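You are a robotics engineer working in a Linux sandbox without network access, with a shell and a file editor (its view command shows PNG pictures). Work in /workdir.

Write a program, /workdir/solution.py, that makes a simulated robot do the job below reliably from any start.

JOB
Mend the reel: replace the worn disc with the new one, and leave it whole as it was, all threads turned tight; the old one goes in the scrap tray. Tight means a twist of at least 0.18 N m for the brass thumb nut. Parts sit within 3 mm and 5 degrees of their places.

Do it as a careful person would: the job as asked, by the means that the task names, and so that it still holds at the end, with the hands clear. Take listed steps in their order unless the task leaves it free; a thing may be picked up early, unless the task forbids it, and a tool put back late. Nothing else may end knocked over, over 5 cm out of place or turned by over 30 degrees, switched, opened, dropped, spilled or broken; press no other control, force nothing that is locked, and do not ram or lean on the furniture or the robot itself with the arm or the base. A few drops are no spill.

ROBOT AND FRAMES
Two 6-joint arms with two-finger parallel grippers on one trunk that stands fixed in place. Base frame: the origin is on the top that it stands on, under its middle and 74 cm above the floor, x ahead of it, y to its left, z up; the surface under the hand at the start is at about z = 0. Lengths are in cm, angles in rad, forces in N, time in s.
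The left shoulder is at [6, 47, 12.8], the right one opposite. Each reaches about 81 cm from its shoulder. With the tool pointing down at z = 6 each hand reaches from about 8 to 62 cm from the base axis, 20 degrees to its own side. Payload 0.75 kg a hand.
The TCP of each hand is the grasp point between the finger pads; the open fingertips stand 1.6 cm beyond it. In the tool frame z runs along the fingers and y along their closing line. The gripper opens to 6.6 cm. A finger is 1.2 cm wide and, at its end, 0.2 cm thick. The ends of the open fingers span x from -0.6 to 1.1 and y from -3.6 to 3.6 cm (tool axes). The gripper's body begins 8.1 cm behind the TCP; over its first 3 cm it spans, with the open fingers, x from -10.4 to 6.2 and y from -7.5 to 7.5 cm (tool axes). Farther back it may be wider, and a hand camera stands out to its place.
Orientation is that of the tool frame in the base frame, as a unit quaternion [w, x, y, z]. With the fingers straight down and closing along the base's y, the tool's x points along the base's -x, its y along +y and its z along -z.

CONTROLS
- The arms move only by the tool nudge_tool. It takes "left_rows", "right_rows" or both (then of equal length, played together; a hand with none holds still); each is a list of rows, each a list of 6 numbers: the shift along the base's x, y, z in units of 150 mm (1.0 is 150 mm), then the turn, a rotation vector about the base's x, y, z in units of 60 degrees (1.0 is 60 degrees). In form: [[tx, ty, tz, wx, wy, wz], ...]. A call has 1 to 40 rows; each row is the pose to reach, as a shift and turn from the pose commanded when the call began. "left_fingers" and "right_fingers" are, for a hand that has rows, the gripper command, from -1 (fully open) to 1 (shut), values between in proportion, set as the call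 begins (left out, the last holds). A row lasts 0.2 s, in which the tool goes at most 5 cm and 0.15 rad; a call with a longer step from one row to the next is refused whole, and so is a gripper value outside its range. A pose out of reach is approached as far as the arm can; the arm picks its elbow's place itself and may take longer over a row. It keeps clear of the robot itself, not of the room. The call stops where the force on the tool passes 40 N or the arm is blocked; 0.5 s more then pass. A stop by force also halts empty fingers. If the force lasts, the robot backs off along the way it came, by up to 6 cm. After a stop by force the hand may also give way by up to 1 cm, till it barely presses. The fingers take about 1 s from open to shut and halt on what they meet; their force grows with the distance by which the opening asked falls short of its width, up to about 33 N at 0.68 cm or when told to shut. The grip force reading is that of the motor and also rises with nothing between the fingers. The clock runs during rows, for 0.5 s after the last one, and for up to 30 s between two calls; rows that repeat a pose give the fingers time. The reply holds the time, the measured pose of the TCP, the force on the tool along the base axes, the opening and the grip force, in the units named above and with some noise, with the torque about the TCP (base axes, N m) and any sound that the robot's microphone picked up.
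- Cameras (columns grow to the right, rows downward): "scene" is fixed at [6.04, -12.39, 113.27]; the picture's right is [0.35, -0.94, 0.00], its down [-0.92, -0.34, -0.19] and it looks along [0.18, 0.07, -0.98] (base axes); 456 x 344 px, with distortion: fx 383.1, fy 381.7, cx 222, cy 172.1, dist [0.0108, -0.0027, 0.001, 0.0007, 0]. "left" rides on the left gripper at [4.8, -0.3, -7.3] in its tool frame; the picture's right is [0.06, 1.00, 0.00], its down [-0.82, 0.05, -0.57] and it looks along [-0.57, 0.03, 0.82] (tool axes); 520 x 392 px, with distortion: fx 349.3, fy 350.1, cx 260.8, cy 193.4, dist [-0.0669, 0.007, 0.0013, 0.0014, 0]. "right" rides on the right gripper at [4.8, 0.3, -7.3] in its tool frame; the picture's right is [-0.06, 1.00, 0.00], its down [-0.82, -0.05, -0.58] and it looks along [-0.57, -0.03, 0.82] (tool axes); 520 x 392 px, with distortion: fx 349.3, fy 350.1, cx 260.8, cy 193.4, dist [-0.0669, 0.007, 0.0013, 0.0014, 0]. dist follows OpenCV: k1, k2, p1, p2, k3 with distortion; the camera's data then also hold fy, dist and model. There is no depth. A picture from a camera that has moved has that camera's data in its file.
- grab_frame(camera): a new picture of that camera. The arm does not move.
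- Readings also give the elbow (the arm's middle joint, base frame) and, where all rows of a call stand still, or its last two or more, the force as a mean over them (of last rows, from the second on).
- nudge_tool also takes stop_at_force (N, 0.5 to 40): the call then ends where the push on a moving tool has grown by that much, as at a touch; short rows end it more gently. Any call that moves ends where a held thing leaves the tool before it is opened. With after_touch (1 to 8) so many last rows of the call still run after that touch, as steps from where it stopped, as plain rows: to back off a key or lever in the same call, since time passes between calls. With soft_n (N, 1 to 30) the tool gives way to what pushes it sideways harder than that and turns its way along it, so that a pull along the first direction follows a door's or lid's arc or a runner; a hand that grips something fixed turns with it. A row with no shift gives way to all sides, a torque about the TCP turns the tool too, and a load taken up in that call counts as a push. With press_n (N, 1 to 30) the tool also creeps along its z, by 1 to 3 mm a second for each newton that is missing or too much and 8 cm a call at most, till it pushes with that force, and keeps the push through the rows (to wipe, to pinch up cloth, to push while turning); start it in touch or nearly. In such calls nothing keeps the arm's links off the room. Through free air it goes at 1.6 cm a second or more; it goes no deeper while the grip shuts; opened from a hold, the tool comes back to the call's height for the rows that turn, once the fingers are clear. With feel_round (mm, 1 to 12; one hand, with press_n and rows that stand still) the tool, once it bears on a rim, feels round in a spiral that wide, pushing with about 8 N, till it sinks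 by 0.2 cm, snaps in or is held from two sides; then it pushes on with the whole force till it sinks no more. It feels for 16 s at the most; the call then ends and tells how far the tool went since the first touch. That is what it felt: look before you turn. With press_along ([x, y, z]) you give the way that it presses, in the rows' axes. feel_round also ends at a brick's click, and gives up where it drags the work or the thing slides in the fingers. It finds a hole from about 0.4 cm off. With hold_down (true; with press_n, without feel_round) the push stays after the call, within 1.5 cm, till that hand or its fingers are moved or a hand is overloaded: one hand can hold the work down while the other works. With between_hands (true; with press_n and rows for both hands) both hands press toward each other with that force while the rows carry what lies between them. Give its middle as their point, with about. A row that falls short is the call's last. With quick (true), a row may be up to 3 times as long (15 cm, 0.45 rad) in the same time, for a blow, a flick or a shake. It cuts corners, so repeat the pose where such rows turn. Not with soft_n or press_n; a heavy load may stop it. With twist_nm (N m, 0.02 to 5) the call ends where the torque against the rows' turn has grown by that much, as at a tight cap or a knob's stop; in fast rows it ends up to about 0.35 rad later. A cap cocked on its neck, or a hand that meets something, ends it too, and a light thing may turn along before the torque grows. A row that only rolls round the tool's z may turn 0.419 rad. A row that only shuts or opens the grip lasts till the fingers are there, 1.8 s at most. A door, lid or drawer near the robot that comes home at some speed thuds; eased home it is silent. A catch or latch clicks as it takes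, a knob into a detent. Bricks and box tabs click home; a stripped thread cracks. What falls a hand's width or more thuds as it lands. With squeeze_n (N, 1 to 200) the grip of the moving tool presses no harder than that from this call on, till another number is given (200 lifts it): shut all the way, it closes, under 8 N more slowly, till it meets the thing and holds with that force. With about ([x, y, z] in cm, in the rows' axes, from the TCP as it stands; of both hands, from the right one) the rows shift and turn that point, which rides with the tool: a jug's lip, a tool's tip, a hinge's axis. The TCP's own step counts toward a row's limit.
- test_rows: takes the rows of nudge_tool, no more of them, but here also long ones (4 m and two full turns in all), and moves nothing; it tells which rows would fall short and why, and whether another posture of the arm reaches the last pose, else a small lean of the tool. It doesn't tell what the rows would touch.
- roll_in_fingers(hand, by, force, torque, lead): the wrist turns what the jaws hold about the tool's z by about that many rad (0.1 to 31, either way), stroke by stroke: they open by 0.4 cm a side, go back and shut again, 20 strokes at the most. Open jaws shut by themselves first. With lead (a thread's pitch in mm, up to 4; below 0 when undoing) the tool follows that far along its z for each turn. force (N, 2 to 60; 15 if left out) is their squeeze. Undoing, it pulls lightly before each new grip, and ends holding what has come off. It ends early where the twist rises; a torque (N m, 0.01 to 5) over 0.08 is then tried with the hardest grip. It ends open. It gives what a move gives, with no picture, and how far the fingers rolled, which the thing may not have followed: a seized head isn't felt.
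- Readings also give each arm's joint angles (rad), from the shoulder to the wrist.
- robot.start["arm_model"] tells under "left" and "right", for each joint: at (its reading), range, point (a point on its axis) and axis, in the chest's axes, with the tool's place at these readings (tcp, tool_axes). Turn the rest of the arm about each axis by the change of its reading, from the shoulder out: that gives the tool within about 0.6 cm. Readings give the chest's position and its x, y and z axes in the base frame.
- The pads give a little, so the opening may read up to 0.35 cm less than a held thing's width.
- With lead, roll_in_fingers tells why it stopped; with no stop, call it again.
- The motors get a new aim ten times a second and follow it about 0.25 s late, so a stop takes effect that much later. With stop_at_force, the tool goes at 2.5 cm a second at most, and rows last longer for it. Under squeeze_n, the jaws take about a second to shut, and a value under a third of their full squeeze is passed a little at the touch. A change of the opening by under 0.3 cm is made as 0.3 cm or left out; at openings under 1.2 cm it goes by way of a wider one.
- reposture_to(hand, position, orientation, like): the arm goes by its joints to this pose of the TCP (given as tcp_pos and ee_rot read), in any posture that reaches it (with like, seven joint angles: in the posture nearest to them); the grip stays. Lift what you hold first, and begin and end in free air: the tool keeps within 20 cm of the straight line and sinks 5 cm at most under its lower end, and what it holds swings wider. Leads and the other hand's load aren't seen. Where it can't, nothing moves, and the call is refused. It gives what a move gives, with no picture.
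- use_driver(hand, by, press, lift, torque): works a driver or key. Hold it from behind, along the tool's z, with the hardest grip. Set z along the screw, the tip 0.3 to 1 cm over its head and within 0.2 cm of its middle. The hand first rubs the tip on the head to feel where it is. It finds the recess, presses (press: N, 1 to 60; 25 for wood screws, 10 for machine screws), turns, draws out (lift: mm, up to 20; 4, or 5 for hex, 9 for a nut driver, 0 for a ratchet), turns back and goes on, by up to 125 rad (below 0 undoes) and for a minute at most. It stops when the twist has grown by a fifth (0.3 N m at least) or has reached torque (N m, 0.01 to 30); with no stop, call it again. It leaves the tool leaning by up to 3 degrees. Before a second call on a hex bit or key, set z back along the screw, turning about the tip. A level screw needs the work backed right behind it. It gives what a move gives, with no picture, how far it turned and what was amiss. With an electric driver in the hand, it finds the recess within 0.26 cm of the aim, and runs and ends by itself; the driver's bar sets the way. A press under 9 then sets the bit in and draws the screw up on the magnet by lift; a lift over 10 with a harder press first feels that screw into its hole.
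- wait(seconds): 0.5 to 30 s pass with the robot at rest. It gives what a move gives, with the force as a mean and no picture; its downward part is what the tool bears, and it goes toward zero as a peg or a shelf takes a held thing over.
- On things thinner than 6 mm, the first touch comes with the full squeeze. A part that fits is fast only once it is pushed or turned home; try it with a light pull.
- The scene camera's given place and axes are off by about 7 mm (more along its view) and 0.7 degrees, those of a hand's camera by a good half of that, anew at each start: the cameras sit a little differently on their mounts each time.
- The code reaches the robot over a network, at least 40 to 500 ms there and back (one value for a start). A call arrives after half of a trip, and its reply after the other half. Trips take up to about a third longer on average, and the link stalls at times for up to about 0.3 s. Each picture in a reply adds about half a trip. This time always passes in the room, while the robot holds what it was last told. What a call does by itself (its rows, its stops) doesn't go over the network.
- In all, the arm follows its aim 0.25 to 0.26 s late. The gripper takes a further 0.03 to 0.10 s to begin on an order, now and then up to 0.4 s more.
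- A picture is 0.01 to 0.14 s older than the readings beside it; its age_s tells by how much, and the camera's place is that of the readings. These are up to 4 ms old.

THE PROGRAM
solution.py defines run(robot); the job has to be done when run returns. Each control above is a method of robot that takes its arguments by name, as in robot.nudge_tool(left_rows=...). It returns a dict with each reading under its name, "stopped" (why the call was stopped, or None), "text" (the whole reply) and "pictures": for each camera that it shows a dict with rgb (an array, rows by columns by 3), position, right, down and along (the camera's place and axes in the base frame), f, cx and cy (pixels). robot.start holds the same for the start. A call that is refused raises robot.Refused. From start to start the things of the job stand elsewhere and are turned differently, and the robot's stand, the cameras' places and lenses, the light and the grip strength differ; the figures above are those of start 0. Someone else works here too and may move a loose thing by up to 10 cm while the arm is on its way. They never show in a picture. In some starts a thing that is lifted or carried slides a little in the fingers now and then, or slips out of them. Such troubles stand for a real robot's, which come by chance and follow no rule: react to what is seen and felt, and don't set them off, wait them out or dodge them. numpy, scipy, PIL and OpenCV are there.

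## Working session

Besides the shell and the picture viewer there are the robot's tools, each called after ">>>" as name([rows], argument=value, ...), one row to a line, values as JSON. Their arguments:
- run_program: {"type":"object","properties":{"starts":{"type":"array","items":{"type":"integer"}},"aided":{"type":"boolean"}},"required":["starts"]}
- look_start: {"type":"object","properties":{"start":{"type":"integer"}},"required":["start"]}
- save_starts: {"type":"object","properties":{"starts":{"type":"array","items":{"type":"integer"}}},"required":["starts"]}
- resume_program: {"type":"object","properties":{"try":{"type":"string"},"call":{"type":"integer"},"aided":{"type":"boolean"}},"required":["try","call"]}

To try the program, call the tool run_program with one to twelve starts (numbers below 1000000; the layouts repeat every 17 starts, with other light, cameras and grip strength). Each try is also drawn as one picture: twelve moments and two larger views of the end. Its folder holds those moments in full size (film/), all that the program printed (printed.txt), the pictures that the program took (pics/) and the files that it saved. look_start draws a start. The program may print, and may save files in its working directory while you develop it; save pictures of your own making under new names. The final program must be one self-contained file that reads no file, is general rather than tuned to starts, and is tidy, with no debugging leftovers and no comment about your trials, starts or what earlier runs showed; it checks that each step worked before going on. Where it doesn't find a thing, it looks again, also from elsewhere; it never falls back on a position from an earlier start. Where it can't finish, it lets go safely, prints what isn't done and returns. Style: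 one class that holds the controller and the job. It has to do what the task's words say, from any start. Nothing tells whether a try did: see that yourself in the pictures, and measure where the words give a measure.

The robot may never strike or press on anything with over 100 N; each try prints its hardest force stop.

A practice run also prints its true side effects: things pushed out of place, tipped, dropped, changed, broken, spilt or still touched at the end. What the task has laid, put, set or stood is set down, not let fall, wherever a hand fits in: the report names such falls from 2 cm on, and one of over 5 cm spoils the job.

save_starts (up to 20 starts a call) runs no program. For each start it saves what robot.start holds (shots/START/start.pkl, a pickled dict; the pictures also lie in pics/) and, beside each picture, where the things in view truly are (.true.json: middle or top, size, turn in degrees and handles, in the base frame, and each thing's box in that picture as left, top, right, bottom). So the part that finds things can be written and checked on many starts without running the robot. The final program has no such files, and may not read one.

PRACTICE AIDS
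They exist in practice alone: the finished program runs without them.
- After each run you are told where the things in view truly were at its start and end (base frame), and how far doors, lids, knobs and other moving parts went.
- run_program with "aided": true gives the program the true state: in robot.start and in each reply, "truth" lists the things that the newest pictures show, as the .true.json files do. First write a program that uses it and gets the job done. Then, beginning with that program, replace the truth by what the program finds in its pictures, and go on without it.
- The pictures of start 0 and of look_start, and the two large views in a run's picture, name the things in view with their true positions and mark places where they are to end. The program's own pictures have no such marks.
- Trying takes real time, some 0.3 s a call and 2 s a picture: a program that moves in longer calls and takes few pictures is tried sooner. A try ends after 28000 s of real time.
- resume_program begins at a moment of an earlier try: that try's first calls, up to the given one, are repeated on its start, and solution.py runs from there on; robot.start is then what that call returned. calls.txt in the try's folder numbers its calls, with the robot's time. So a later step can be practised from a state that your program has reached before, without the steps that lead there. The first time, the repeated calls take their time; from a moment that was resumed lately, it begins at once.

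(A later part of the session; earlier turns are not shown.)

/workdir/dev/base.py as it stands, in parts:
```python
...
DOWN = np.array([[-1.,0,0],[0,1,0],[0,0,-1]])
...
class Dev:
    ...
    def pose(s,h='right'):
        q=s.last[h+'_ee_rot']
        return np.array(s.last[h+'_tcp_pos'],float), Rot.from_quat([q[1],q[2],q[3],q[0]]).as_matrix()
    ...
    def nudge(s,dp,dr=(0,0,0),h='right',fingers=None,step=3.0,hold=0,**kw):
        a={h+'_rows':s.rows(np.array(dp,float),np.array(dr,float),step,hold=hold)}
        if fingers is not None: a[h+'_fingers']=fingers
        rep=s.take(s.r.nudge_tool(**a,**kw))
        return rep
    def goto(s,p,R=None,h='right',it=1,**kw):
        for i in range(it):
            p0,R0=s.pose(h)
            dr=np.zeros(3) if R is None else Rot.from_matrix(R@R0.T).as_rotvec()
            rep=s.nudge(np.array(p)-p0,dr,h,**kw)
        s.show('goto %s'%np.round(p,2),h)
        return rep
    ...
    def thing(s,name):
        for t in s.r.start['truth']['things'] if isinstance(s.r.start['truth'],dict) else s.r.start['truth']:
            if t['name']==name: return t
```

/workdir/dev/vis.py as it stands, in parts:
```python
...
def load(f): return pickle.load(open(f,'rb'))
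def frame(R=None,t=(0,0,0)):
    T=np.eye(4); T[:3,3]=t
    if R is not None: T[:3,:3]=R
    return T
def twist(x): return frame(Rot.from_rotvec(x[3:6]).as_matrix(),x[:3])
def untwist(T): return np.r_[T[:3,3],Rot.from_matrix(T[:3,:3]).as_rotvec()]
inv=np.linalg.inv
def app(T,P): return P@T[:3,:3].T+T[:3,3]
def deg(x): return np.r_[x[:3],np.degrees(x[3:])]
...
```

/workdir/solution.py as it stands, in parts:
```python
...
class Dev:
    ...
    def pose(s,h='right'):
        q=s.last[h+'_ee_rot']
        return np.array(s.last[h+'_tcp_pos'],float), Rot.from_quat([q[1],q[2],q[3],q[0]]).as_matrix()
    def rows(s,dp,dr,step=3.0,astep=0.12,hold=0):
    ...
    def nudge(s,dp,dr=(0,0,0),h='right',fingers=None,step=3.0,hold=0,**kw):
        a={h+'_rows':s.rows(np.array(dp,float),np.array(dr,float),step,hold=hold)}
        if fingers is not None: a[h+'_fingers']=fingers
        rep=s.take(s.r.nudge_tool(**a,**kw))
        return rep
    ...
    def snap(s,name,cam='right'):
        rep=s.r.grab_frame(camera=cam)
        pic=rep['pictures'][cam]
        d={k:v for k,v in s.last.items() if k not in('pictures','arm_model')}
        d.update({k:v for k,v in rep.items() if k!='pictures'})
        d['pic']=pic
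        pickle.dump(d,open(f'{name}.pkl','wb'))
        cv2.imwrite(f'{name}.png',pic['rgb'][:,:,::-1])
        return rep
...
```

```bash
cd /workdir; cat > dev/err2.py <<'EOF'
import sys; sys.path.insert(0,'dev')
from vis import *
C={0:(28,-17),1:(8,-22),2:(23,-32),9:(13,-27)}
data=load('viz/cal.pkl')
def fk(am,q):
    T=np.eye(4); ax=[];pt=[]
    for j in(0,1,3,4,5,6):
        a=np.array(am['axis'][j]); a/=np.linalg.norm(a); p=np.array(am['point'][j])+[0,0,12.8]
        ax.append(T[:3,:3]@a); pt.append(app(T,p))
        R=Rot.from_rotvec(a*(q[j]-am['at'][j])).as_matrix(); T=T@frame(R,p-R@p)
    u,_,v=np.linalg.svd(np.array(am['tool_axes']).T)
    return T@frame(u@v,np.array(am['tcp'])+[0,0,12.8]),np.array(ax),np.array(pt)
for S in C:
    am=load(f'shots/{S}/start.pkl')['arm_model']['right']
    rows=[r for r in data if r[0]==S]
    print('start',S)
    print(' fk-read',np.array([fk(am,r[6]['right_joint angles'])[0][:3,3]-r[4][:3,3] for r in rows]).mean(0),np.array([fk(am,r[6]['right_joint angles'])[0][:3,3]-r[4][:3,3] for r in rows]).std(0))
    print(' cam in tool',[ (inv(rows[i][4])@rows[i][5])[:3,3] for i in(1,14,17,11)])
    def res(x,show=False):
        out=[]
        for s,name,T,M,tool,cam,d,good,H in rows:
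            q=np.array(d['right_joint angles']); F,ax,pt=fk(am,q)
            p=tool[:3,3]; w=(ax*x[:6,None]).sum(0); v=(np.cross(ax,p-pt)*x[:6,None]).sum(0)+x[12:15]
            true=frame(Rot.from_rotvec(w).as_matrix()@tool[:3,:3],p+v)
            Tp=inv(true@twist(x[6:12])@M)@frame(None,[*C[s],0])
            e=untwist(inv(T@frame(None,[0,0,8]))@Tp@frame(None,[0,0,8]))
            if show: print(name[-6:-4],deg(e))
            out.append(e/[.03,.03,.05,.003,.003,.003])
        return np.r_[np.concatenate(out),x[:6]/.05,x[6:9]/.3,x[9:12]/.005,x[12:15]/.3]
    r=least_squares(res,np.zeros(15)); x=r.x
    print(' dq',np.degrees(x[:6]),'mount',deg(x[6:12]),'shift',x[12:15],'rms',r.fun[:-15].reshape(-1,6).std(0)*[.03,.03,.05,.17,.17,.17])
EOF
python3 dev/err2.py
```

```text
start 0
 fk-read [-0.  0. -0.] [0.03 0.03 0.02]
 cam in tool [array([ 4.7 ,  0.39, -7.31]), array([ 4.71,  0.26, -7.3 ]), array([ 4.86,  0.36, -7.35]), array([ 4.75,  0.38, -7.32])]
 dq [ 0.74  0.28  0.5  -2.51  0.77  0.28] mount [ 0.31  0.01 -0.03 -0.05  0.16  0.02] shift [0.4  0.2  0.24] rms [0.02 0.03 0.02 0.09 0.11 0.07]
start 1
 fk-read [-0.  0. -0.] [0.02 0.01 0.02]
 cam in tool [array([ 4.84,  0.21, -7.33]), array([ 4.88,  0.33, -7.3 ]), array([ 4.63,  0.21, -7.32]), array([ 4.8 ,  0.2 , -7.27])]
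 dq [-1.12 -0.29 -0.14  3.1   1.02 -1.04] mount [ 0.28 -0.01 -0.16 -0.09  0.41 -0.02] shift [ 0.16 -0.2  -0.07] rms [0.02 0.02 0.04 0.1  0.07 0.07]
start 2
 fk-read [ 0.    0.   -0.01] [0.02 0.02 0.02]
 cam in tool [array([ 4.66,  0.36, -7.33]), array([ 4.66,  0.19, -7.34]), array([ 4.84,  0.43, -7.34]), array([ 4.7 ,  0.37, -7.37])]
 dq [ 1.55  0.32  0.02 -1.19 -0.35 -2.67] mount [ 0.32  0.1  -0.02 -0.16  0.19 -0.03] shift [ 0.24 -0.3   0.16] rms [0.06 0.03 0.03 0.18 0.4  0.07]
start 9
 fk-read [ 0.   -0.02 -0.  ] [0.02 0.02 0.02]
 cam in tool [array([ 4.71,  0.16, -7.33]), array([ 4.82,  0.21, -7.3 ]), array([ 4.69,  0.36, -7.36]), array([ 4.71,  0.22, -7.35])]
 dq [ 0.22 -0.02 -0.3  -0.73  0.32 -0.35] mount [ 0.29 -0.02  0.03 -0.12  0.5  -0.01] shift [ 0.12 -0.01  0.02] rms [0.03 0.03 0.04 0.12 0.1  0.08]
```

```bash
cd /workdir; cat > dev/e3.py <<'EOF'
def run(robot):
    d=Dev(robot); d.show=lambda *a:None
    c=np.array(d.thing('walnut spool')['centre']); c[2]=0
    d.goto(c+[0,0,25],DOWN); d.goto(c+[0,0,16],DOWN,it=2,hold=2)
    rad=c-[6,-47,0]; rad/=np.linalg.norm(rad); tan=np.cross([0,0,1],rad); B=np.array([rad,tan,[0,0,1]])
    p0,R0=d.pose(); q0=np.array(d.last['right_joint angles']); cmd=np.zeros(6); f=open('log.txt','w')
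    def step(v,hold=0,**kw):
        v=np.array(v,float); cmd[:]+=v
        d.nudge(B.T@v[:3],B.T@np.radians(v[3:]),hold=hold,**kw); p,R=d.pose()
        print('cmd',cmd,'got',B@(p-p0),np.degrees(B@Rot.from_matrix(R@R0.T).as_rotvec()).round(1),'dq',((np.array(d.last['right_joint angles'])-q0)*1000).round().astype(int)[[0,1,3,4,5,6]],'F',(B@d.last['right_wrist_force']).round(1),file=f)
    for ax,s in((1,.1),(0,.1),(2,.1)):
        e=np.eye(6)[ax]
        step(e*1.0); step(e*0,hold=10)
        for k in range(9): step(-e*s)
        step(-e*.1,hold=10)
        print(file=f)
    for k in range(4): step([0,0,-.5,0,0,0])
    for k in range(4): step([0,0,.5,0,0,0])
    for ax in(3,4,5):
        for k in(2,-.5,-.5,-.5,-.5): step(np.eye(6)[ax]*k)
    f.close()
EOF
cat dev/base.py dev/e3.py > solution.py
```

```text
(no output)
```

>>> run_program(starts=[0], aided=true)

```text
start 0: the program ran to its end; ended at 68 s after 62 calls; force stops 0; side effects: none; picture: runs/004_start0/film.png
truly, at the start (base frame, cm): new disc middle [19.9, 4.8, 2.7], turned -99.0 degrees; walnut spool middle [28.0, -17.0, 6.1], turned -90.0 degrees; brass thumb nut middle [28.0, -17.0, 8.9], turned -90.0 degrees; scrap top [19.7, 27.4, 0.4], turned -63.0 degrees; spares block middle [19.9, 4.8, 1.6], turned -99.0 degrees; scrap tray middle [19.7, 27.4, 1.4], turned -63.0 degrees; reel leaflet middle [63.9, -28.1, 13.3], turned -88.0 degrees
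truly, at the end (base frame, cm): new disc middle [19.9, 4.8, 2.7], turned -99.0 degrees; walnut spool middle [28.0, -17.0, 6.1], turned -90.0 degrees; brass thumb nut middle [28.0, -17.0, 8.9], turned -90.0 degrees; scrap top [19.7, 27.4, 0.4], turned -63.0 degrees; spares block middle [19.9, 4.8, 1.6], turned -99.0 degrees; scrap tray middle [19.7, 27.4, 1.4], turned -63.0 degrees; reel leaflet middle [63.9, -28.1, 13.3], turned -88.0 degrees
```

```bash
cd /workdir; cat runs/004_start0/log.txt | sed 's/  */ /g'
```

```text
cmd [0. 1. 0. 0. 0. 0.] got [ 0. 0.76 -0.01] [-0. -0. -0.3] dq [19 0 -2 0 0 26] F [-4.2 -0.5 -1.2]
cmd [0. 1. 0. 0. 0. 0.] got [0.03 0.78 0.01] [-0.1 -0.1 -0.3] dq [21 0 -2 0 0 28] F [-3.1 -1.2 -1.2]
cmd [0. 0.9 0. 0. 0. 0. ] got [0.04 0.79 0.02] [-0.1 -0.1 -0.3] dq [21 2 -2 0 0 28] F [-2.4 0.2 -0.9]
cmd [0. 0.8 0. 0. 0. 0. ] got [0.03 0.78 0.02] [-0. -0. -0.3] dq [21 2 -4 0 1 28] F [-4.1 0.1 -1.3]
cmd [0. 0.7 0. 0. 0. 0. ] got [0.03 0.78 0.03] [-0. -0. -0.3] dq [21 2 -4 0 1 28] F [-3.9 1. -1.2]
cmd [0. 0.6 0. 0. 0. 0. ] got [0.04 0.75 0.04] [-0.1 0.1 -0.5] dq [19 2 -4 0 1 28] F [-5.1 0.1 -1. ]
cmd [0. 0.5 0. 0. 0. 0. ] got [0.04 0.69 0.06] [-0. -0. -0.5] dq [19 2 -4 0 1 28] F [-2.3 0.7 -1.3]
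cmd [0. 0.4 0. 0. 0. 0. ] got [0.08 0.54 0.04] [-0.1 -0.1 -0.5] dq [16 2 -4 0 1 25] F [-3.3 1.8 -0.8]
cmd [0. 0.3 0. 0. 0. 0. ] got [0.09 0.52 0.05] [-0.1 -0.1 -0.5] dq [14 2 -6 0 1 23] F [-2.7 0.5 -1.3]
cmd [0. 0.2 0. 0. 0. 0. ] got [0.1 0.37 0.07] [-0.1 -0.1 -0.5] dq [10 2 -6 -1 3 19] F [-3.6 0.6 -1.6]
cmd [0. 0.1 0. 0. 0. 0. ] got [0.11 0.36 0.08] [-0.1 -0.1 -0.5] dq [10 2 -6 -1 3 19] F [-2.6 0.7 -1.1]
cmd [0. 0. 0. 0. 0. 0.] got [0.1 0.18 0.08] [-0.1 -0.1 -0.5] dq [ 5 2 -7 -1 3 12] F [-2.6 0.8 -1.4]

cmd [1. 0. 0. 0. 0. 0.] got [ 0.98 0.19 -0.05] [-0.1 0.2 -0.5] dq [ 5 33 -41 -1 10 12] F [-5.5 0.7 -1.9]
cmd [1. 0. 0. 0. 0. 0.] got [1.01 0.16 0. ] [-0.1 0.1 -0.5] dq [ 5 33 -44 -1 12 12] F [-5.2 0.8 -0.3]
cmd [0.9 0. 0. 0. 0. 0. ] got [1.03 0.16 0.01] [-0.1 0.1 -0.5] dq [ 3 33 -44 -1 12 12] F [-3.1 0.6 0. ]
cmd [0.8 0. 0. 0. 0. 0. ] got [1.04 0.15 0.01] [-0.1 0.1 -0.5] dq [ 3 33 -44 -1 12 12] F [-0.6 -0.3 -0.5]
cmd [0.7 0. 0. 0. 0. 0. ] got [1.05 0.15 0.01] [-0.1 0.1 -0.5] dq [ 3 33 -44 -1 12 12] F [1.1 0.4 0.6]
cmd [0.6 0. 0. 0. 0. 0. ] got [ 0.99 0.16 -0.09] [-0.1 0.1 -0.5] dq [ 3 33 -41 -1 8 12] F [ 4.7 -0.4 1.8]
cmd [0.5 0. 0. 0. 0. 0. ] got [ 0.92 0.15 -0.24] [-0. 0.3 -0.5] dq [ 3 33 -35 -1 7 12] F [6.1 1.2 1.3]
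cmd [0.4 0. 0. 0. 0. 0. ] got [ 0.86 0.15 -0.29] [-0. 0.4 -0.5] dq [ 3 33 -34 -1 7 12] F [5.7 1.4 0.8]
cmd [0.3 0. 0. 0. 0. 0. ] got [ 0.74 0.13 -0.25] [-0. 0.4 -0.5] dq [ 3 30 -30 -1 7 12] F [6.9 0.4 0.8]
cmd [0.2 0. 0. 0. 0. 0. ] got [ 0.61 0.14 -0.31] [-0. 0.4 -0.5] dq [ 3 26 -23 -1 3 12] F [5.9 0. 0.8]
cmd [0.1 0. 0. 0. 0. 0. ] got [ 0.56 0.14 -0.28] [-0. 0.3 -0.5] dq [ 3 23 -21 -1 3 12] F [7.2 0. 0.3]
cmd [0. 0. 0. 0. 0. 0.] got [ 0.47 0.13 -0.21] [-0. 0.3 -0.5] dq [ 3 19 -18 -1 3 12] F [ 6.1 -0.1 0.4]

cmd [0. 0. 1. 0. 0. 0.] got [0.12 0.11 0.3 ] [-0.1 1.2 -0.5] dq [ 3 14 -28 -1 33 12] F [ 0.1 -0. -4. ]
cmd [0. 0. 1. 0. 0. 0.] got [0.13 0.12 0.4 ] [-0.2 1. -0.5] dq [ 3 12 -30 -1 35 12] F [ 0.3 -0.2 -2.7]
cmd [0. 0. 0.9 0. 0. 0. ] got [0.14 0.11 0.43] [-0.2 1. -0.5] dq [ 3 12 -32 -1 35 12] F [ 0.4 0.8 -2.5]
cmd [0. 0. 0.8 0. 0. 0. ] got [0.16 0.12 0.45] [-0.2 0.9 -0.5] dq [ 3 12 -32 -1 35 12] F [ 0.6 -0.3 -0.8]
cmd [0. 0. 0.7 0. 0. 0. ] got [0.24 0.13 0.44] [-0.1 0.7 -0.5] dq [ 3 12 -32 -1 31 12] F [ 1.8 -0.1 -1.3]
cmd [0. 0. 0.6 0. 0. 0. ] got [0.36 0.12 0.48] [-0.1 0.3 -0.5] dq [ 3 12 -32 -1 26 12] F [ 2.7 -0.3 0.8]
cmd [0. 0. 0.5 0. 0. 0. ] got [0.41 0.12 0.47] [-0.1 0.1 -0.5] dq [ 3 12 -32 -1 22 11] F [5. 0.9 0.5]
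cmd [0. 0. 0.4 0. 0. 0. ] got [0.45 0.1 0.45] [-0.1 0.1 -0.5] dq [ 3 12 -30 -1 19 11] F [3.8 0.3 1.5]
cmd [0. 0. 0.3 0. 0. 0. ] got [0.36 0.12 0.27] [-0.1 0.2 -0.5] dq [ 3 10 -25 -1 15 11] F [5.2 0.1 1.4]
cmd [0. 0. 0.2 0. 0. 0. ] got [0.4 0.12 0.27] [-0.1 0.1 -0.5] dq [ 3 10 -23 -1 12 11] F [ 4.1 -0.1 0. ]
cmd [0. 0. 0.1 0. 0. 0. ] got [0.45 0.1 0.23] [-0.1 -0.1 -0.5] dq [ 3 10 -23 -1 10 11] F [3.9 1.3 0.9]
cmd [0. 0. 0. 0. 0. 0.] got [0.34 0.11 0.04] [-0.2 0. -0.5] dq [ 3 10 -16 -1 5 11] F [3.7 1.1 1.1]

cmd [ 0. 0. -0.5 0. 0. 0. ] got [ 0.35 0.11 -0.28] [-0.1 -0.2 -0.5] dq [ 3 10 -6 -1 -11 11] F [2.9 0.4 1.9]
cmd [ 0. 0. -1. 0. 0. 0.] got [ 0.35 0.12 -0.66] [-0.1 -0.5 -0.5] dq [ 3 10 8 -1 -27 11] F [1.8 0.3 2. ]
cmd [ 0. 0. -1.5 0. 0. 0. ] got [ 0.29 0.1 -1.07] [-0.1 -0.6 -0.3] dq [ 3 10 22 -1 -44 11] F [1.3 0.4 2.7]
cmd [ 0. 0. -2. 0. 0. 0.] got [ 0.47 0.11 -1.46] [-0. -0.7 -0.3] dq [ 3 17 26 -1 -56 11] F [ 0.3 -0.1 0.8]
cmd [ 0. 0. -1.5 0. 0. 0. ] got [ 0.17 0.09 -1.44] [-0.1 0.1 -0.5] dq [ 3 17 26 -1 -42 11] F [-0.3 1.1 -0.5]
cmd [ 0. 0. -1. 0. 0. 0.] got [ 0.01 0.08 -1.36] [-0.1 0.7 -0.5] dq [ 3 17 24 -1 -30 11] F [-1.5 -0.3 -2.3]
cmd [ 0. 0. -0.5 0. 0. 0. ] got [-0. 0.09 -1.08] [-0.2 0.9 -0.5] dq [ 2 17 14 -1 -16 11] F [-1.8 -0.8 -2.6]
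cmd [0. 0. 0. 0. 0. 0.] got [ 0.01 0.09 -0.68] [-0.1 1.2 -0.5] dq [ 2 17 1 -1 1 11] F [ 0.5 -0.2 -2.9]
cmd [0. 0. 0. 2. 0. 0.] got [ 0.04 0.06 -0.59] [ 1.8 0.9 -0.6] dq [-16 16 1 32 -2 -12] F [ 1.5 1.1 -3. ]
cmd [0. 0. 0. 1.5 0. 0. ] got [ 0.06 0.06 -0.57] [ 1.8 0.8 -0.5] dq [-16 14 0 32 -2 -12] F [ 0.3 -0.2 -1.6]
cmd [0. 0. 0. 1. 0. 0.] got [ 0.02 -0.15 -0.57] [ 1. 0.9 -0.5] dq [-16 14 0 21 0 -12] F [ 0.3 -1.1 -1.6]
cmd [0. 0. 0. 0.5 0. 0. ] got [ 0.02 -0.16 -0.49] [ 0.6 0.9 -0.5] dq [-10 14 -2 11 3 -5] F [-1.4 -0.3 -1.9]
cmd [0. 0. 0. 0. 0. 0.] got [ 0.06 -0.14 -0.47] [ 0. 0.7 -0.6] dq [-5 14 -2 2 1 4] F [-1.1 -0.7 -2.1]
cmd [0. 0. 0. 0. 2. 0.] got [-0.01 -0.11 0.03] [-0. 2. -0.5] dq [ -4 21 -28 0 42 5] F [-5.5 0.7 -1.7]
cmd [0. 0. 0. 0. 1.5 0. ] got [ 0.18 -0.11 0.04] [-0. 1.4 -0.5] dq [ -4 21 -28 0 33 5] F [-0.4 -0.9 0.2]
cmd [0. 0. 0. 0. 1. 0.] got [ 0.35 -0.13 -0.04] [-0. 1. -0.5] dq [ -4 21 -27 0 21 5] F [ 4.1 -0.6 0.8]
cmd [0. 0. 0. 0. 0.5 0. ] got [ 0.36 -0.1 -0.31] [ 0. 0.7 -0.5] dq [ -4 21 -18 0 8 5] F [ 5.8 -0.2 0.9]
cmd [0. 0. 0. 0. 0. 0.] got [ 0.39 -0.09 -0.27] [ 0.1 0.5 -0.5] dq [ -4 19 -16 0 5 5] F [ 5.3 -0.2 1. ]
cmd [0. 0. 0. 0. 0. 2.] got [ 0.33 -0.09 -0.21] [0. 0.2 1. ] dq [ -4 14 -11 0 0 -21] F [ 5.5 -0.1 1.1]
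cmd [0. 0. 0. 0. 0. 1.5] got [ 0.32 -0.09 -0.21] [0. 0.2 1.1] dq [ -4 14 -11 0 0 -22] F [ 6.3 0.8 -0.5]
cmd [0. 0. 0. 0. 0. 1.] got [ 0.27 -0.1 -0.17] [-0.1 0.1 0.8] dq [ -4 10 -9 -1 0 -15] F [ 1.6 0.2 -1.3]
cmd [0. 0. 0. 0. 0. 0.5] got [ 0.33 -0.12 -0.17] [-0.1 -0.1 0.5] dq [-4 10 -9 -1 -4 -9] F [ 4.1 -0.6 0.2]
cmd [0. 0. 0. 0. 0. 0.] got [ 0.26 -0.12 -0.16] [-0.1 0.2 -0.1] dq [-4 10 -9 -1 1 -2] F [ 1.4 -0.6 -0.8]
```

```bash
cd /workdir; cat > dev/core.py <<'EOF'
"""Mends the reel: nut off, spool off, worn disc to the scrap tray, new disc on, spool on, nut tight.

Lengths are in cm. The arms' readings are some millimetres and degrees off, so every part is measured
with the hand camera, by fitting its outline to the picture's edges, just before it is touched.
"""
from types import SimpleNamespace as Data

import cv2
import numpy as np
from numpy.linalg import inv, norm
from scipy.optimize import least_squares
from scipy.spatial.transform import Rotation

UP = np.array([0., 0., 1.])
DOWN = np.diag([-1., 1., -1.])
JOINTS = [0, 1, 3, 4, 5, 6]
PLAY = np.array([.005, .009, .007, .001, .002, .006])    # how far friction lets each joint trail, rad
TIP = 1.6

# Shapes are lists of ('round', x, y, radius, z0, z1, edges) and ('box', x0, x1, y0, y1, z0, z1, edges).
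# The edges that show well: t far top, n near top, b near bottom, s sides; h marks a hole, which hides nothing.
BASE = [('box', -6.72, 8.26, -7.01, 7.01, 0, 2.29, 'tnbs'), ('box', 5.2, 7.3, -3.7, 3.7, 2.2, 4, ''),
        ('box', -1.2, 1.2, 7, 9.25, 0, .2, 'tb'), ('box', -1.2, 1.2, -9.25, -7, 0, .2, 'tb'),
        ('round', 0, 8.29, .39, .2, .68, 'tb'), ('round', 0, -8.29, .39, .2, .68, 'tb'),
        ('round', 0, 0, 5.6, 2.51, 3.27, 'tb')]
SPOOL = [('round', 0, 0, 5.2, 0, .5, ''), ('round', 0, 0, 4.8, .5, 2.5, ''), ('round', 0, 0, 5.2, 2.55, 2.78, 'tb'),
         ('round', 0, 0, 1.36, 3, 4.3, 'bs')]
KNOBS = [('round', 0, y, r, z0, z1, edges) for y in (-3.89, 3.89)
         for r, z0, z1, edges in ((.77, 4.2, 4.75, 'ts'), (.8, 3, 4.2, ''))]
NUT = [('round', 0, 0, 1.5, .8, 1.8, 'tnbs'), ('round', 0, 0, .42, 1, 1.8, 'tnh')]
DISC = [('round', 0, 0, 2.4, 0, .9, 'tnbs'), ('round', 0, 0, .5, 0, .9, 'tnh')]


def frame(rotation=None, position=(0, 0, 0)):
    pose = np.eye(4)
    pose[:3, 3] = position
    if rotation is not None:
        pose[:3, :3] = rotation
    return pose


def turn(vector):
    return Rotation.from_rotvec(vector).as_matrix()


def twist(x):
    return frame(turn(x[3:]), x[:3])


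def gap(goal, pose):
    """The shift and the turn that lead from pose to goal."""
    return np.r_[goal[:3, 3] - pose[:3, 3], Rotation.from_matrix(goal[:3, :3] @ pose[:3, :3].T).as_rotvec()]


def apply(pose, points):
    return np.asarray(points) @ pose[:3, :3].T + pose[:3, 3]


def upright(position, yaw=0.):
    return frame(turn(UP * yaw), position)


def shifted(pose, shift):
    return frame(None, shift) @ pose


def yaw_of(pose):
    return np.arctan2(-pose[0, 1], pose[1, 1])


def righting(axis):
    """The smallest turn that sets axis upright."""
    normal = np.cross(axis, UP)
    return turn(normal * np.arctan2(norm(normal), axis[2]) / max(norm(normal), 1e-12))


def raised(shape, height):
    return [solid[:-3] + (solid[-3] + height, solid[-2] + height, solid[-1]) for solid in shape]


class ReelMender:
    def __init__(self, robot):
        self.robot = robot
        self.now = dict(robot.start)
        self.arms = {hand: Data(model=robot.start['arm_model'][hand], lag=np.zeros(6), lean=np.eye(3), mount=None)
                     for hand in ('left', 'right')}

    # ---- moving ----

    def call(self, control, **arguments):
        reply = getattr(self.robot, control)(**arguments)
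        self.now.update(reply)
        return reply

    def pose(self, hand):
        """The tool's pose as read, with the lean that the camera has found."""
        w, x, y, z = self.now[hand + '_ee_rot']
        return frame(self.arms[hand].lean @ Rotation.from_quat([x, y, z, w]).as_matrix(), self.now[hand + '_tcp_pos'])

    def jacobian(self, hand):
        model, chain, columns = self.arms[hand].model, frame(None, self.now['chest position']), []
        for j in JOINTS:
            axis, point = np.array(model['axis'][j]), np.array(model['point'][j])
            way = chain[:3, :3] @ axis
            columns.append(np.r_[np.cross(way, self.now[hand + '_tcp_pos'] - apply(chain, point)), way])
            rotation = turn(axis * (self.now[hand + '_joint angles'][j] - model['at'][j]))
            chain = chain @ frame(rotation, point - rotation @ point)
        return np.array(columns).T

    def nudge(self, hand, move, stride=3., rest=0, **options):
        count = int(max(1, np.ceil(norm(move[:3]) / stride), np.ceil(norm(move[3:]) / .12)))
        unit = np.r_[move[:3] / 15, move[3:] / np.radians(60)]
        rows = [(unit * min(k, count) / count).tolist() for k in range(1, count + rest + 1)]
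        return self.call('nudge_tool', **{hand + '_rows': rows}, **options)

    def step(self, hand, goal, **options):
        """One straight move; each joint that has to turn is led by as much as its friction makes it trail."""
        arm, before = self.arms[hand], self.pose(hand)
        move = gap(goal, before)
        move[3:] = arm.lean.T @ move[3:]
        jacobian = self.jacobian(hand)
        need = np.linalg.lstsq(jacobian, move, rcond=1e-4)[0]
        short = abs(need).max() < .2
        lead = np.where(abs(need) > .0012, np.sign(need) * PLAY - arm.lag, -need) * short
        reply = self.nudge(hand, move + jacobian @ lead, **options)
        went = np.linalg.lstsq(self.jacobian(hand), gap(self.pose(hand), before), rcond=1e-4)[0]
        kept = np.clip(arm.lag + need + lead - went, -PLAY, PLAY) if short else arm.lag
        arm.lag = np.where(abs(went) > .004, np.sign(went) * PLAY, kept)
        return reply

    def go(self, hand, goal, within=.4, tries=6, **options):
        for _ in range(tries):
            stopped = self.step(hand, goal, rest=1, **options)['stopped']
            miss = gap(goal, self.pose(hand))
            if stopped or max(norm(miss[:3]), norm(miss[3:]) * 8) < within:
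                return not stopped
        return False

    def fingers(self, hand, width, rest=4, **options):
        self.nudge(hand, np.zeros(6), rest=rest, **{hand + '_fingers': float(np.clip(1 - width / 3.3, -1, 1))}, **options)
        return self.now[hand + '_width']

    @staticmethod
    def tool_at(position, yaw):
        return frame(turn(UP * yaw) @ DOWN, position)

    # ---- seeing ----

    def look(self, hand):
        picture = self.call('grab_frame', camera=hand)['pictures'][hand]
        return self.view_of(picture, hand)

    def view_of(self, picture, hand):
        rgb = np.asarray(picture['rgb'], np.float32)
        view = Data(lens=picture, rgb=rgb, tone=cv2.GaussianBlur(np.log(rgb + 25), (0, 0), .8), hand=hand,
                    tool=self.pose(hand), width=self.now[hand + '_width'])
        mount = self.arms[hand].mount
        if mount is None:
            axes = Rotation.from_matrix(np.array([picture[k] for k in ('right', 'down', 'along')]).T).as_matrix()
            mount = inv(view.tool) @ frame(axes, picture['position'])
        view.mount, view.camera = mount, view.tool @ mount
        view.covered = self.finger_mask(view)
        return view

    @staticmethod
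    def project(view, points):
        """Pixels of points that are given in the camera's axes."""
        lens, depth = view.lens, np.maximum(points[..., 2], .1)
        x, y = np.clip(points[..., 0] / depth, -1.5, 1.5), np.clip(points[..., 1] / depth, -1.5, 1.5)
        k1, k2, p1, p2, k3 = lens['dist']
        r2 = x * x + y * y
        radial = 1 + r2 * (k1 + r2 * (k2 + r2 * k3))
        return np.stack([lens['f'] * (x * radial + 2 * p1 * x * y + p2 * (r2 + 2 * x * x)) + lens['cx'],
                         lens['fy'] * (y * radial + p1 * (r2 + 2 * y * y) + 2 * p2 * x * y) + lens['cy']], -1)

    @staticmethod
    def finger_corners(width, side):
        y = width / 2
        return np.array([(1.39, y + 1.51, -1.4), (.8, y + .16, TIP), (.8, y, TIP), (-.2, y, TIP),
                         (-2.38, y + .61, -4.4)]) * [1, side, 1]

    def finger_mask(self, view):
        mask = np.zeros(view.rgb.shape[:2], np.uint8)
        for side in (-1, 1):
            p = self.project(view, apply(inv(view.mount), self.finger_corners(view.width, side)))
            outer, inner = p[1] + (p[0] - p[1]) * (1.7 if view.width < 3.8 else 6), p[3] + (p[4] - p[3]) * 2
            polygon = np.vstack([outer + [side * 600, -40], outer, p[1:4], inner, inner + [side * 900, 0]])
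            cv2.fillPoly(mask, [polygon.round().astype(np.int32)], 1)
        return cv2.dilate(mask, np.ones((9, 9), np.uint8)) > 0

    def normals(self, view, pose, points, tangents):
        pixels = self.project(view, apply(pose, points))
        along = self.project(view, apply(pose, points + .01 * tangents)) - pixels
        return pixels, along[:, ::-1] * [-1, 1] / (norm(along, axis=1)[:, None] + 1e-12)

    @staticmethod
    def edges(view, pixels, normals, reach):
        """Offsets and strengths of the colour edges within reach of each pixel, along its normal."""
        offsets = np.arange(-reach - 1, reach + 1.01, .5)
        lines = pixels[:, None] + offsets[:, None] * normals[:, None]
        profile = sum(cv2.remap(view.tone, (lines + aside * normals[:, None, ::-1] * [-1, 1]).astype(np.float32), None,
                                cv2.INTER_CUBIC, borderMode=cv2.BORDER_REPLICATE) for aside in (-1.2, 0, 1.2)) / 3
        change = profile[:, 2:] - profile[:, :-2]
        slope = np.sqrt(change.mean(-1) ** 2 + 9 * change.var(-1))
        a, b, c = slope[:, :-2], slope[:, 1:-1], slope[:, 2:]
        peak = (b > a) & (b >= c) & (b > .012)
        return offsets[2:-2] + .25 * (a - c) / np.minimum(a - 2 * b + c, -1e-9) * peak, b * peak

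    def calibrate(self, hand):
        """Finds how the camera sits on the gripper from the fingers' edges at two openings."""
        views = []
        for width in (3, 6.6):
            self.fingers(hand, width)
            views.append(self.look(hand))
        x = np.zeros(6)
        for reach in (35, 20, 10, 5, 3, 2):
            found = []
            for view in views:
                lines = [(corners[a], corners[b], np.linspace(*span)[:, None])
                         for corners in (self.finger_corners(view.width, side) for side in (-1, 1))
                         for a, b, span in ((1, 0, (.12, 1, 14)), (2, 3, (.2, .8, 6)), (3, 4, (.05, .9, 24)))]
                points = np.vstack([a + (b - a) * s for a, b, s in lines])
                tangents = np.vstack([(b - a) + 0 * s for a, b, s in lines])
                pixels, normals = self.normals(view, inv(twist(x) @ views[0].mount), points, tangents)
                offsets, strength = self.edges(view, pixels, normals, reach)
                hits = pixels + normals * np.take_along_axis(offsets, strength.argmax(1)[:, None], 1)
                found.append((points, hits, normals * (strength.max(1) > .06)[:, None]))
            points, hits, normals = map(np.vstack, zip(*found))

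            def misses(x):
                pixels = self.project(view, apply(inv(twist(x) @ views[0].mount), points))
                return np.r_[((pixels - hits) * normals).sum(1), x / [.6, .6, .6, .01, .01, .01]]
            result = least_squares(misses, x, loss='cauchy', f_scale=reach / 4)
            x = result.x
        share = np.mean((abs(result.fun[:-6]) < .7) & normals.any(1))
        if share > .6:
            self.arms[hand].mount = twist(x) @ views[0].mount
        return share > .6

    @staticmethod
    def solid_edges(solid, eye, spacing):
        """Pieces (points, tangents) of the edges that one solid shows to the eye."""
        wanted = solid[-1]
        if solid[0] == 'round':
            x, y, radius, z0, z1 = solid[1:6]
            facing = np.arctan2(eye[1] - y, eye[0] - x)
            half = np.arccos(min(1, radius / max(np.hypot(eye[0] - x, eye[1] - y), 1e-6)))
            count = int(np.clip(2 * np.pi * radius / spacing, 20, 90))
            angles = (np.arange(count) + .5) * 2 * np.pi / count - np.pi
            near = abs(angles) < half
            for edge, part, z in (('t', ~near, z1), ('n', near, z1), ('b', near, z0)):
                if edge in wanted:
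                    cos, sin = np.cos(angles[part] + facing), np.sin(angles[part] + facing)
                    yield np.c_[x + radius * cos, y + radius * sin, z + 0 * cos], np.c_[-sin, cos, 0 * cos]
            if 's' in wanted and half > .6:
                heights = np.linspace(z0, z1, max(2, int(1.5 * (z1 - z0) / spacing)) + 2)[1:-1, None] * UP
                for angle in (facing - half, facing + half):
                    yield heights + [x + radius * np.cos(angle), y + radius * np.sin(angle), 0], UP + 0 * heights
            return
        ends = np.reshape(solid[1:7], (3, 2))
        seen = np.c_[eye < ends[:, 0], eye > ends[:, 1]]
        for axis, (a, b) in enumerate(((1, 2), (0, 2), (0, 1))):
            for i, j in ((0, 0), (0, 1), (1, 0), (1, 1)):
                edge = 's' if axis == 2 else 'b' if j == 0 else 'n' if seen[a, i] else 't'
                if edge in wanted and (seen[a, i] != seen[b, j] or (edge == 'n' and seen[b, j])):
                    along = np.linspace(*ends[axis], max(2, int(np.ptp(ends[axis]) / spacing)) + 2)[1:-1]
                    points = np.zeros((len(along), 3))
                    points[:, axis], points[:, a], points[:, b] = along, ends[a, i], ends[b, j]
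                    yield points, np.eye(3)[axis] + 0 * points

    @staticmethod
    def hides(solid, eye, points, margin=.08):
        rays = np.where(abs(eye - points) < 1e-6, 1e-6, eye - points)
        if solid[0] == 'round':
            x, y, radius, z0, z1 = solid[1:6]
            enter, leave = np.sort((np.array([[z0 + .05], [z1 - .05]]) - points[:, 2]) / rays[:, 2], 0).clip(0, 1)
            off, flat = points[:, :2] - [x, y], rays[:, :2]
            nearest = np.clip(-(off * flat).sum(1) / (flat ** 2).sum(1), enter, leave)
            return (leave > enter) & (norm(off + nearest[:, None] * flat, axis=1) < radius + margin)
        ends = np.reshape(solid[1:7], (3, 2)) + np.outer([margin, margin, -.05], [-1, 1])
        crossings = np.sort((ends - points[..., None]) / rays[..., None], -1).clip(0, 1)
        return crossings[..., 0].max(1) < crossings[..., 1].min(1)

    def outline(self, shape, eye, spacing=.4):
        pieces = [(points, tangents, np.full(len(points), k)) for k, solid in enumerate(shape)
                  for points, tangents in self.solid_edges(solid, eye, spacing)]
        points, tangents, owner = map(np.concatenate, zip(*pieces))
        seen = np.ones(len(points), bool)
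        for k, solid in enumerate(shape):
            if 'h' not in solid[-1]:
                seen &= (owner == k) | ~self.hides(solid, eye, points)
        return points[seen], tangents[seen]

    @staticmethod
    def in_sight(view, pixels):
        rows, columns = view.covered.shape
        u, v = pixels[..., 0].round().astype(int), pixels[..., 1].round().astype(int)
        return (u > 2) & (u < columns - 3) & (v > 2) & (v < rows - 3) & \
            ~view.covered[v.clip(0, rows - 1), u.clip(0, columns - 1)]

    def search(self, view, shape, pose, span, pitch=.2, turns=(0,)):
        """Slides the shape about pose, in its own x and y, to where the picture's edges follow it best."""
        smooth = cv2.GaussianBlur(view.tone, (0, 0), 1.2)
        dx, dy = (cv2.Sobel(smooth, cv2.CV_32F, *order) / 4 for order in ((1, 0), (0, 1)))
        xx, xy, yy = (3 * (a * b).sum(-1) - 8 * a.mean(-1) * b.mean(-1) for a, b in ((dx, dx), (dx, dy), (dy, dy)))
        field = np.dstack([xx - yy, 2 * xy]) * (~view.covered / (xx + yy + .03 ** 2))[..., None]
        steps = np.arange(-round(span / pitch), round(span / pitch) + 1) * pitch
        grid = np.stack(np.meshgrid(steps, steps, [0.]), -1).reshape(-1, 3)
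        best = (-np.inf, pose)
        for angle in turns:
            turned = pose @ upright((0, 0, 0), angle)
            seen_from = inv(view.camera) @ turned
            points, tangents = self.outline(shape, inv(seen_from)[:3, 3], .7)
            nx, ny = self.normals(view, seen_from, points, tangents)[1].T
            pixels = self.project(view, apply(seen_from, grid[:, None] + points)).astype(np.float32)
            found = cv2.remap(field.astype(np.float32), pixels, None, cv2.INTER_LINEAR)
            score = (found * np.c_[nx * nx - ny * ny, 2 * nx * ny]).sum(-1).mean(1)
            if score.max() > best[0]:
                best = (score.max(), turned @ frame(None, grid[score.argmax()]))
        return best[1]

    def fit(self, view, shape, pose, doubt):
        """Refines pose on the picture's edges; doubt is how far its six values may be off."""
        start, x, stiffness = inv(view.camera) @ pose, np.zeros(6), 1 / np.square(doubt)
        for reach in (8, 6, 4, 2.5, 2):
            points, tangents = self.outline(shape, inv(start @ twist(x))[:3, 3], .3)
            pixels, normals = self.normals(view, start @ twist(x), points, tangents)
            seen = self.in_sight(view, pixels)
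            if seen.sum() < 15:
                return Data(pose=pose, match=0., seen=0.)
            points, pixels, normals = points[seen], pixels[seen], normals[seen]
            offsets, strength = self.edges(view, pixels, normals, reach)
            choice = (np.minimum(strength, .15) ** .7 * np.exp(-1.4 * (offsets / reach) ** 2)).argmax(1)[:, None]
            hits = pixels + normals * np.take_along_axis(offsets, choice, 1)
            trust = np.minimum(np.take_along_axis(strength, choice, 1)[:, 0] / .05, 1)

            def misses(x):
                return ((self.project(view, apply(start @ twist(x), points)) - hits) * normals).sum(1)
            for _ in range(4):
                miss = misses(x)
                slopes = np.array([misses(x + dx) - miss for dx in np.eye(6) * 1e-4]) * 1e4
                weighted = slopes * trust / (1 + (4 * miss / reach) ** 2) * (2 / reach) ** 2
                x = x - np.linalg.solve(weighted @ slopes.T + np.diag(stiffness), weighted @ miss + stiffness * x)
        return Data(pose=pose @ twist(x), match=np.mean((abs(miss) < 1) & (trust > 0)), seen=seen.mean())

    def level(self, view, pose):
        """Takes the lean of a thing that stands upright as the hand's own; returns the thing's pose without it."""
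        arm, rotation = self.arms[view.hand], righting(pose[:3, 2])
        arm.lean = rotation @ arm.lean
        about_tool = frame(rotation, view.tool[:3, 3] - rotation @ view.tool[:3, 3])
        view.tool, view.camera = about_tool @ view.tool, about_tool @ view.camera
        return about_tool @ pose
EOF
cat > dev/hooks.py <<'EOF'


# ======== development only ========
import pickle, traceback, time
np.set_printoptions(precision=2, suppress=True, linewidth=200)
def deg(x): return np.r_[x[:3], np.degrees(x[3:])]
class Recorder:
    def __init__(s, robot):
        s.r = robot; s.start = robot.start; s.Refused = robot.Refused; s.calls = []
    def __getattr__(s, name):
        def f(**kw):
            try: rep = getattr(s.r, name)(**kw)
            except s.r.Refused as e:
                s.calls.append((name, kw, 'REFUSED ' + str(e))); raise
            s.calls.append((name, kw, rep)); return rep
        return f
LOG = open('log.txt', 'w')
def log(*a):
    print(*a, file=LOG); LOG.flush()
class DevMender(ReelMender):
    shots = 0
    def n(s): return len(s.robot.calls)
    def state(s, tag, h='right'):
        l = s.now
        log('#%d' % s.n(), tag, '| t', l['t'], 'p', l[h + '_tcp_pos'], 'yaw %.1f' % np.degrees(yaw_of(s.pose(h))), 'z', np.degrees(s.pose(h)[:2, 2]).round(1), 'F', l[h + '_wrist_force'], 'T', l[h + '_wrist_torque'], 'w', l[h + '_width'], 'gf', l[h + '_gripper_force'], l['stopped'] or '')
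    def call(s, control, **kw):
        rep = super().call(control, **kw)
        keys = ('t:', 'left', 'right', 'chest', 'taken')
        extra = [l for l in rep['text'].split('\n') if not l.startswith(keys)]
        if extra: log('#%d' % s.n(), control, extra)
        return rep
    def go(s, hand, goal, *a, **kw):
        n = s.n(); ok = super().go(hand, goal, *a, **kw)
        log('#%d' % s.n(), ' go', hand, goal[:3, 3], ok, 'calls', s.n() - n, 'miss', deg(gap(goal, s.pose(hand))))
        return ok
    def look(s, hand):
        v = super().look(hand); v.n = s.n(); return v
    def fit(s, view, shape, pose, doubt):
        r = super().fit(view, shape, pose, doubt)
        log('#%d' % view.n, ' fit', len(shape), r.pose[:3, 3], 'yaw %.1f' % np.degrees(yaw_of(r.pose)), 'z', np.degrees(r.pose[:2, 2]), 'match %.2f seen %.2f' % (r.match, r.seen))
        im = view.rgb[:, :, ::-1].astype(np.uint8).copy(); T = inv(view.camera) @ r.pose
        uv = s.project(view, apply(T, s.outline(shape, inv(T)[:3, 3])[0]))
        for (u, v), ok in zip(uv, s.in_sight(view, uv)):
            if ok: im[int(round(v)), int(round(u))] = (0, 255, 0); im[int(round(v)), int(round(u)) + 1] = (0, 255, 0)
        s.shots += 1; cv2.imwrite('fit_%03d_%03d.png' % (view.n, s.shots), im)
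        return r
    def truth(s, name):
        for t in s.now.get('truth', []):
            if t['name'] == name: return t
    def tlog(s):
        log('   truth', [(t['name'], t.get('centre'), t['yaw'], t.get('tilt')) for t in s.now.get('truth', []) if t['name'] in ('new disc', 'worn disc', 'walnut spool', 'brass thumb nut')])
def run(robot):
    rec = Recorder(robot); m = DevMender(rec)
    try: script(m)
    finally:
        pickle.dump((rec.start, rec.calls, m.arms), open('rec.pkl', 'wb'))
EOF
cat > dev/e4.py <<'EOF'
def script(m):
    h='right'; c=np.array(m.truth('walnut spool')['centre'])*[1,1,0]
    p=m.pose(h)[:3,3]
    m.go(h,m.tool_at([p[0],p[1],max(p[2],30)],0),2); m.go(h,m.tool_at([20,-5,30],0),2); m.go(h,m.tool_at([20,-5,16],0),2)
    log('cal',m.calibrate(h),m.arms[h].mount[:3,3])
    full=BASE+raised(SPOOL+KNOBS,3.6)+raised(NUT,8)
    reel=upright(c)
    for off,d in(((-4,0,19),.06),((-1,0,13.5),.01)):
        m.go(h,m.tool_at(apply(reel,off),0),.2)
        v=m.look(h); r=m.fit(v,full,m.search(v,full,reel,2.5),[2,2,2,d,d,.05]); reel=m.level(v,r.pose); log(reel[:3,3])
    m.fingers(h,4.2)
    m.go(h,m.tool_at(apply(reel,(0,0,12)),0),.08)
    m.go(h,m.tool_at(apply(reel,(0,0,10.55)),0),.08); m.state('at nut'); m.look(h)
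    for k in range(6):
        rep=m.call('roll_in_fingers',hand=h,by=-12.,force=20,lead=-1.0); m.state('rolled'); m.look(h); m.tlog()
        if m.now['right_width']<3.3: break
EOF
cat dev/core.py dev/hooks.py dev/e4.py > solution.py
```

```text
(no output)
```

>>> run_program(starts=[0], aided=true)

```text
start 0: the program ran to its end; ended at 515 s after 29 calls; force stops 0; side effects: none; picture: runs/005_start0/film.png
truly, at the start (base frame, cm): new disc middle [19.9, 4.8, 2.7], turned -99.0 degrees; walnut spool middle [28.0, -17.0, 6.1], turned -90.0 degrees; brass thumb nut middle [28.0, -17.0, 8.9], turned -90.0 degrees; scrap top [19.7, 27.4, 0.4], turned -63.0 degrees; spares block middle [19.9, 4.8, 1.6], turned -99.0 degrees; scrap tray middle [19.7, 27.4, 1.4], turned -63.0 degrees; reel leaflet middle [63.9, -28.1, 13.3], turned -88.0 degrees
truly, at the end (base frame, cm): new disc middle [19.9, 4.8, 2.7], turned -99.0 degrees; walnut spool middle [28.0, -17.0, 6.1], turned -80.0 degrees; brass thumb nut middle [28.0, -17.0, 9.3], turned 132.0 degrees; scrap top [19.7, 27.4, 0.4], turned -63.0 degrees; spares block middle [19.9, 4.8, 1.6], turned -99.0 degrees; scrap tray middle [19.7, 27.4, 1.4], turned -63.0 degrees; reel leaflet middle [63.9, -28.1, 13.3], turned -88.0 degrees
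```

```bash
cd /workdir; cat runs/005_start0/log.txt | sed 's/  */ /g'
```

```text
#1 go right [ 31.37 -16.08 30. ] True calls 1 miss [-0.07 -0.01 -0.05 0.23 -0.23 0.11]
#2 go right [20. -5. 30.] True calls 1 miss [ 0. -0.23 -0.01 0.23 0.46 0.34]
#3 go right [20. -5. 16.] True calls 1 miss [0.03 0. 0.39 0.34 0.23 0. ]
cal True [ 4.85 0.09 -7.02]
#8 go right [ 24. -17. 19.] True calls 1 miss [ 0.05 -0.1 -0.07 -0.23 -0.23 0.11]
#9 fit 17 [ 27.11 -15.81 0.09] yaw -0.9 z [ 1.15 -2.6 ] match 0.93 seen 0.79
[ 27.49 -16.67 0.13]
#11 go right [ 26.49 -16.66 13.63] True calls 2 miss [-0.04 0.14 0.1 -0.03 -0.11 0. ]
#12 fit 17 [ 27.71 -16.59 0.19] yaw -1.3 z [-0.33 -0.07] match 0.92 seen 0.73
[ 27.63 -16.61 0.18]
#15 go right [ 27.63 -16.61 12.18] True calls 2 miss [-0.02 0.01 0.01 0.04 0.14 0.1 ]
#16 go right [ 27.63 -16.61 10.73] True calls 1 miss [-0.03 -0.04 -0.02 -0.19 0.25 0.21]
#16 at nut | t 20.4 p [27.66, -16.57, 10.75] yaw -0.2 z [0.3 0.2] F [-0.1, 1.4, 2.3] T [-0.09, 0.04, -0.02] w 4.2 gf 0.1 
#18 roll_in_fingers ['fingers rolled: -5.917', 'strokes: 4']
#18 rolled | t 88.2 p [27.73, -16.49, 9.55] yaw -135.8 z [ 0.3 -0.2] F [-0.9, -1.3, -0.7] T [0.04, 0.0, 0.02] w 6.56 gf 0.0 
 truth [('new disc', [19.9, 4.8, 2.7], -99.0, 0), ('walnut spool', [27.9, -17.1, 6.1], 47.0, 0), ('brass thumb nut', [28.0, -17.0, 9.0], -157.0, 0)]
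#20 roll_in_fingers ['fingers rolled: -4.468', 'strokes: 4']
#20 rolled | t 157.3 p [27.45, -16.63, 10.41] yaw -154.8 z [-0.3 -1.2] F [-0.6, -1.8, -0.8] T [0.06, 0.03, -0.01] w 6.59 gf 0.1 
 truth [('new disc', [19.9, 4.8, 2.7], -99.0, 0), ('walnut spool', [27.9, -17.1, 6.1], -152.0, 0), ('brass thumb nut', [28.0, -17.0, 9.1], 97.0, 0)]
#22 roll_in_fingers ['fingers rolled: -2.74', 'strokes: 5']
#22 rolled | t 266.8 p [27.67, -16.54, 10.36] yaw -154.9 z [ 0.3 -1.7] F [-0.1, -1.2, -0.8] T [0.07, 0.01, -0.02] w 6.58 gf 0.1 
 truth [('new disc', [19.9, 4.8, 2.7], -99.0, 0), ('walnut spool', [27.9, -17.0, 6.1], -29.0, 0), ('brass thumb nut', [28.0, -17.0, 9.1], 151.0, 0)]
#24 roll_in_fingers ['fingers rolled: -2.321', 'strokes: 4']
#24 rolled | t 357.8 p [27.55, -16.07, 10.0] yaw -129.5 z [ 1.4 -2.8] F [-1.4, -0.4, -0.4] T [0.07, 0.0, -0.02] w 6.56 gf 0.0 
 truth [('new disc', [19.9, 4.8, 2.7], -99.0, 0), ('walnut spool', [28.0, -17.0, 6.1], -25.0, 1), ('brass thumb nut', [28.0, -17.0, 9.2], -77.0, 0)]
#26 roll_in_fingers ['fingers rolled: -7.732', 'strokes: 5']
#26 rolled | t 445.5 p [27.53, -16.58, 9.0] yaw -150.2 z [ 2.5 -3.8] F [0.1, -0.7, -0.1] T [0.09, 0.01, 0.0] w 6.54 gf 0.0 
 truth [('new disc', [19.9, 4.8, 2.7], -99.0, 0), ('walnut spool', [28.0, -17.1, 6.1], -7.0, 0), ('brass thumb nut', [28.0, -17.0, 9.3], 44.0, 0)]
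#28 roll_in_fingers ['fingers rolled: -4.485', 'strokes: 4']
#28 rolled | t 514.7 p [27.32, -16.03, 8.85] yaw 113.6 z [ 3.1 -4.2] F [-0.3, 0.5, -0.2] T [-0.06, 0.0, -0.02] w 6.6 gf 0.1 
 truth [('new disc', [19.9, 4.8, 2.7], -99.0, 0), ('walnut spool', [28.0, -17.0, 6.1], -80.0, 0), ('brass thumb nut', [28.0, -17.0, 9.3], 132.0, 0)]
```

```bash
cd /workdir; ls runs/005_start0/pics/*right.png; python3 dev/mont.py runs/005_start0/fit_012*.png runs/005_start0/pics/0{17,19,21,25,29}_right.png -g 1.3 -o viz/a.png; python3 - <<'EOF'
import pickle
st,calls,arms=pickle.load(open('runs/005_start0/rec.pkl','rb'))
print(calls[17][2]['text'])
EOF
```

```text
runs/005_start0/pics/000_right.png
runs/005_start0/pics/006_right.png
runs/005_start0/pics/008_right.png
runs/005_start0/pics/011_right.png
runs/005_start0/pics/014_right.png
runs/005_start0/pics/020_right.png
runs/005_start0/pics/023_right.png
runs/005_start0/pics/026_right.png
runs/005_start0/pics/029_right.png
runs/005_start0/pics/032_right.png
runs/005_start0/pics/035_right.png
runs/005_start0/pics/038_right.png
t: 88.2
left_tcp_pos: [33.49, 11.39, 24.6]
left_ee_rot: [-0.004, 0.004, 1.0, 0.007]
left_wrist_force: [-0.7, -0.3, -0.1]
left_mean force: [-0.14, -0.04, 0.07]
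left_wrist_torque: [0.02, -0.04, -0.01]
left_width: 6.6
left_gripper_force: 0.0
left_joint angles: [0.915, 0.349, 0.0, 1.033, -0.002, 1.777, 0.906]
left_elbow: [15.71, 34.4, 38.99]
right_tcp_pos: [27.73, -16.49, 9.55]
right_ee_rot: [-0.022, 0.926, 0.376, 0.004]
right_wrist_force: [-0.9, -1.3, -0.7]
right_mean force: [-0.53, -0.81, -0.43]
right_wrist_torque: [0.04, 0.0, 0.02]
right_width: 6.56
right_gripper_force: 0.0
right_joint angles: [0.934, 0.12, 0.0, 1.876, 0.037, 1.115, -2.995]
right_elbow: [11.58, -39.41, 41.9]
chest position: [0.02, -0.01, 12.8]
chest axes: [[1.0, 0.0, 0.0], [0.0, 1.0, 0.0], [0.0, 0.0, 1.0]]
fingers rolled: -5.917
strokes: 4[ WARN:0@0.056] global loadsave.cpp:275 findDecoder imread_('runs/005_start0/pics/017_right.png'): can't open/read file: check file path/integrity
Traceback (most recent call last):
  File "/workdir/dev/mont.py", line 20, in <module>
    a=a.parse_args();mont(a.files,a.o,a.c,a.s,a.r,crop=a.crop,gain=a.g)
                     ~~~~^^^^^^^^^^^^^^^^^^^^^^^^^^^^^^^^^^^^^^^^^^^^^^
  File "/workdir/dev/mont.py", line 8, in mont
    if gain!=1: im=np.clip(im*gain,0,255).astype(np.uint8)
                           ~~^~~~~
TypeError: unsupported operand type(s) for *: 'NoneType' and 'float'
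```

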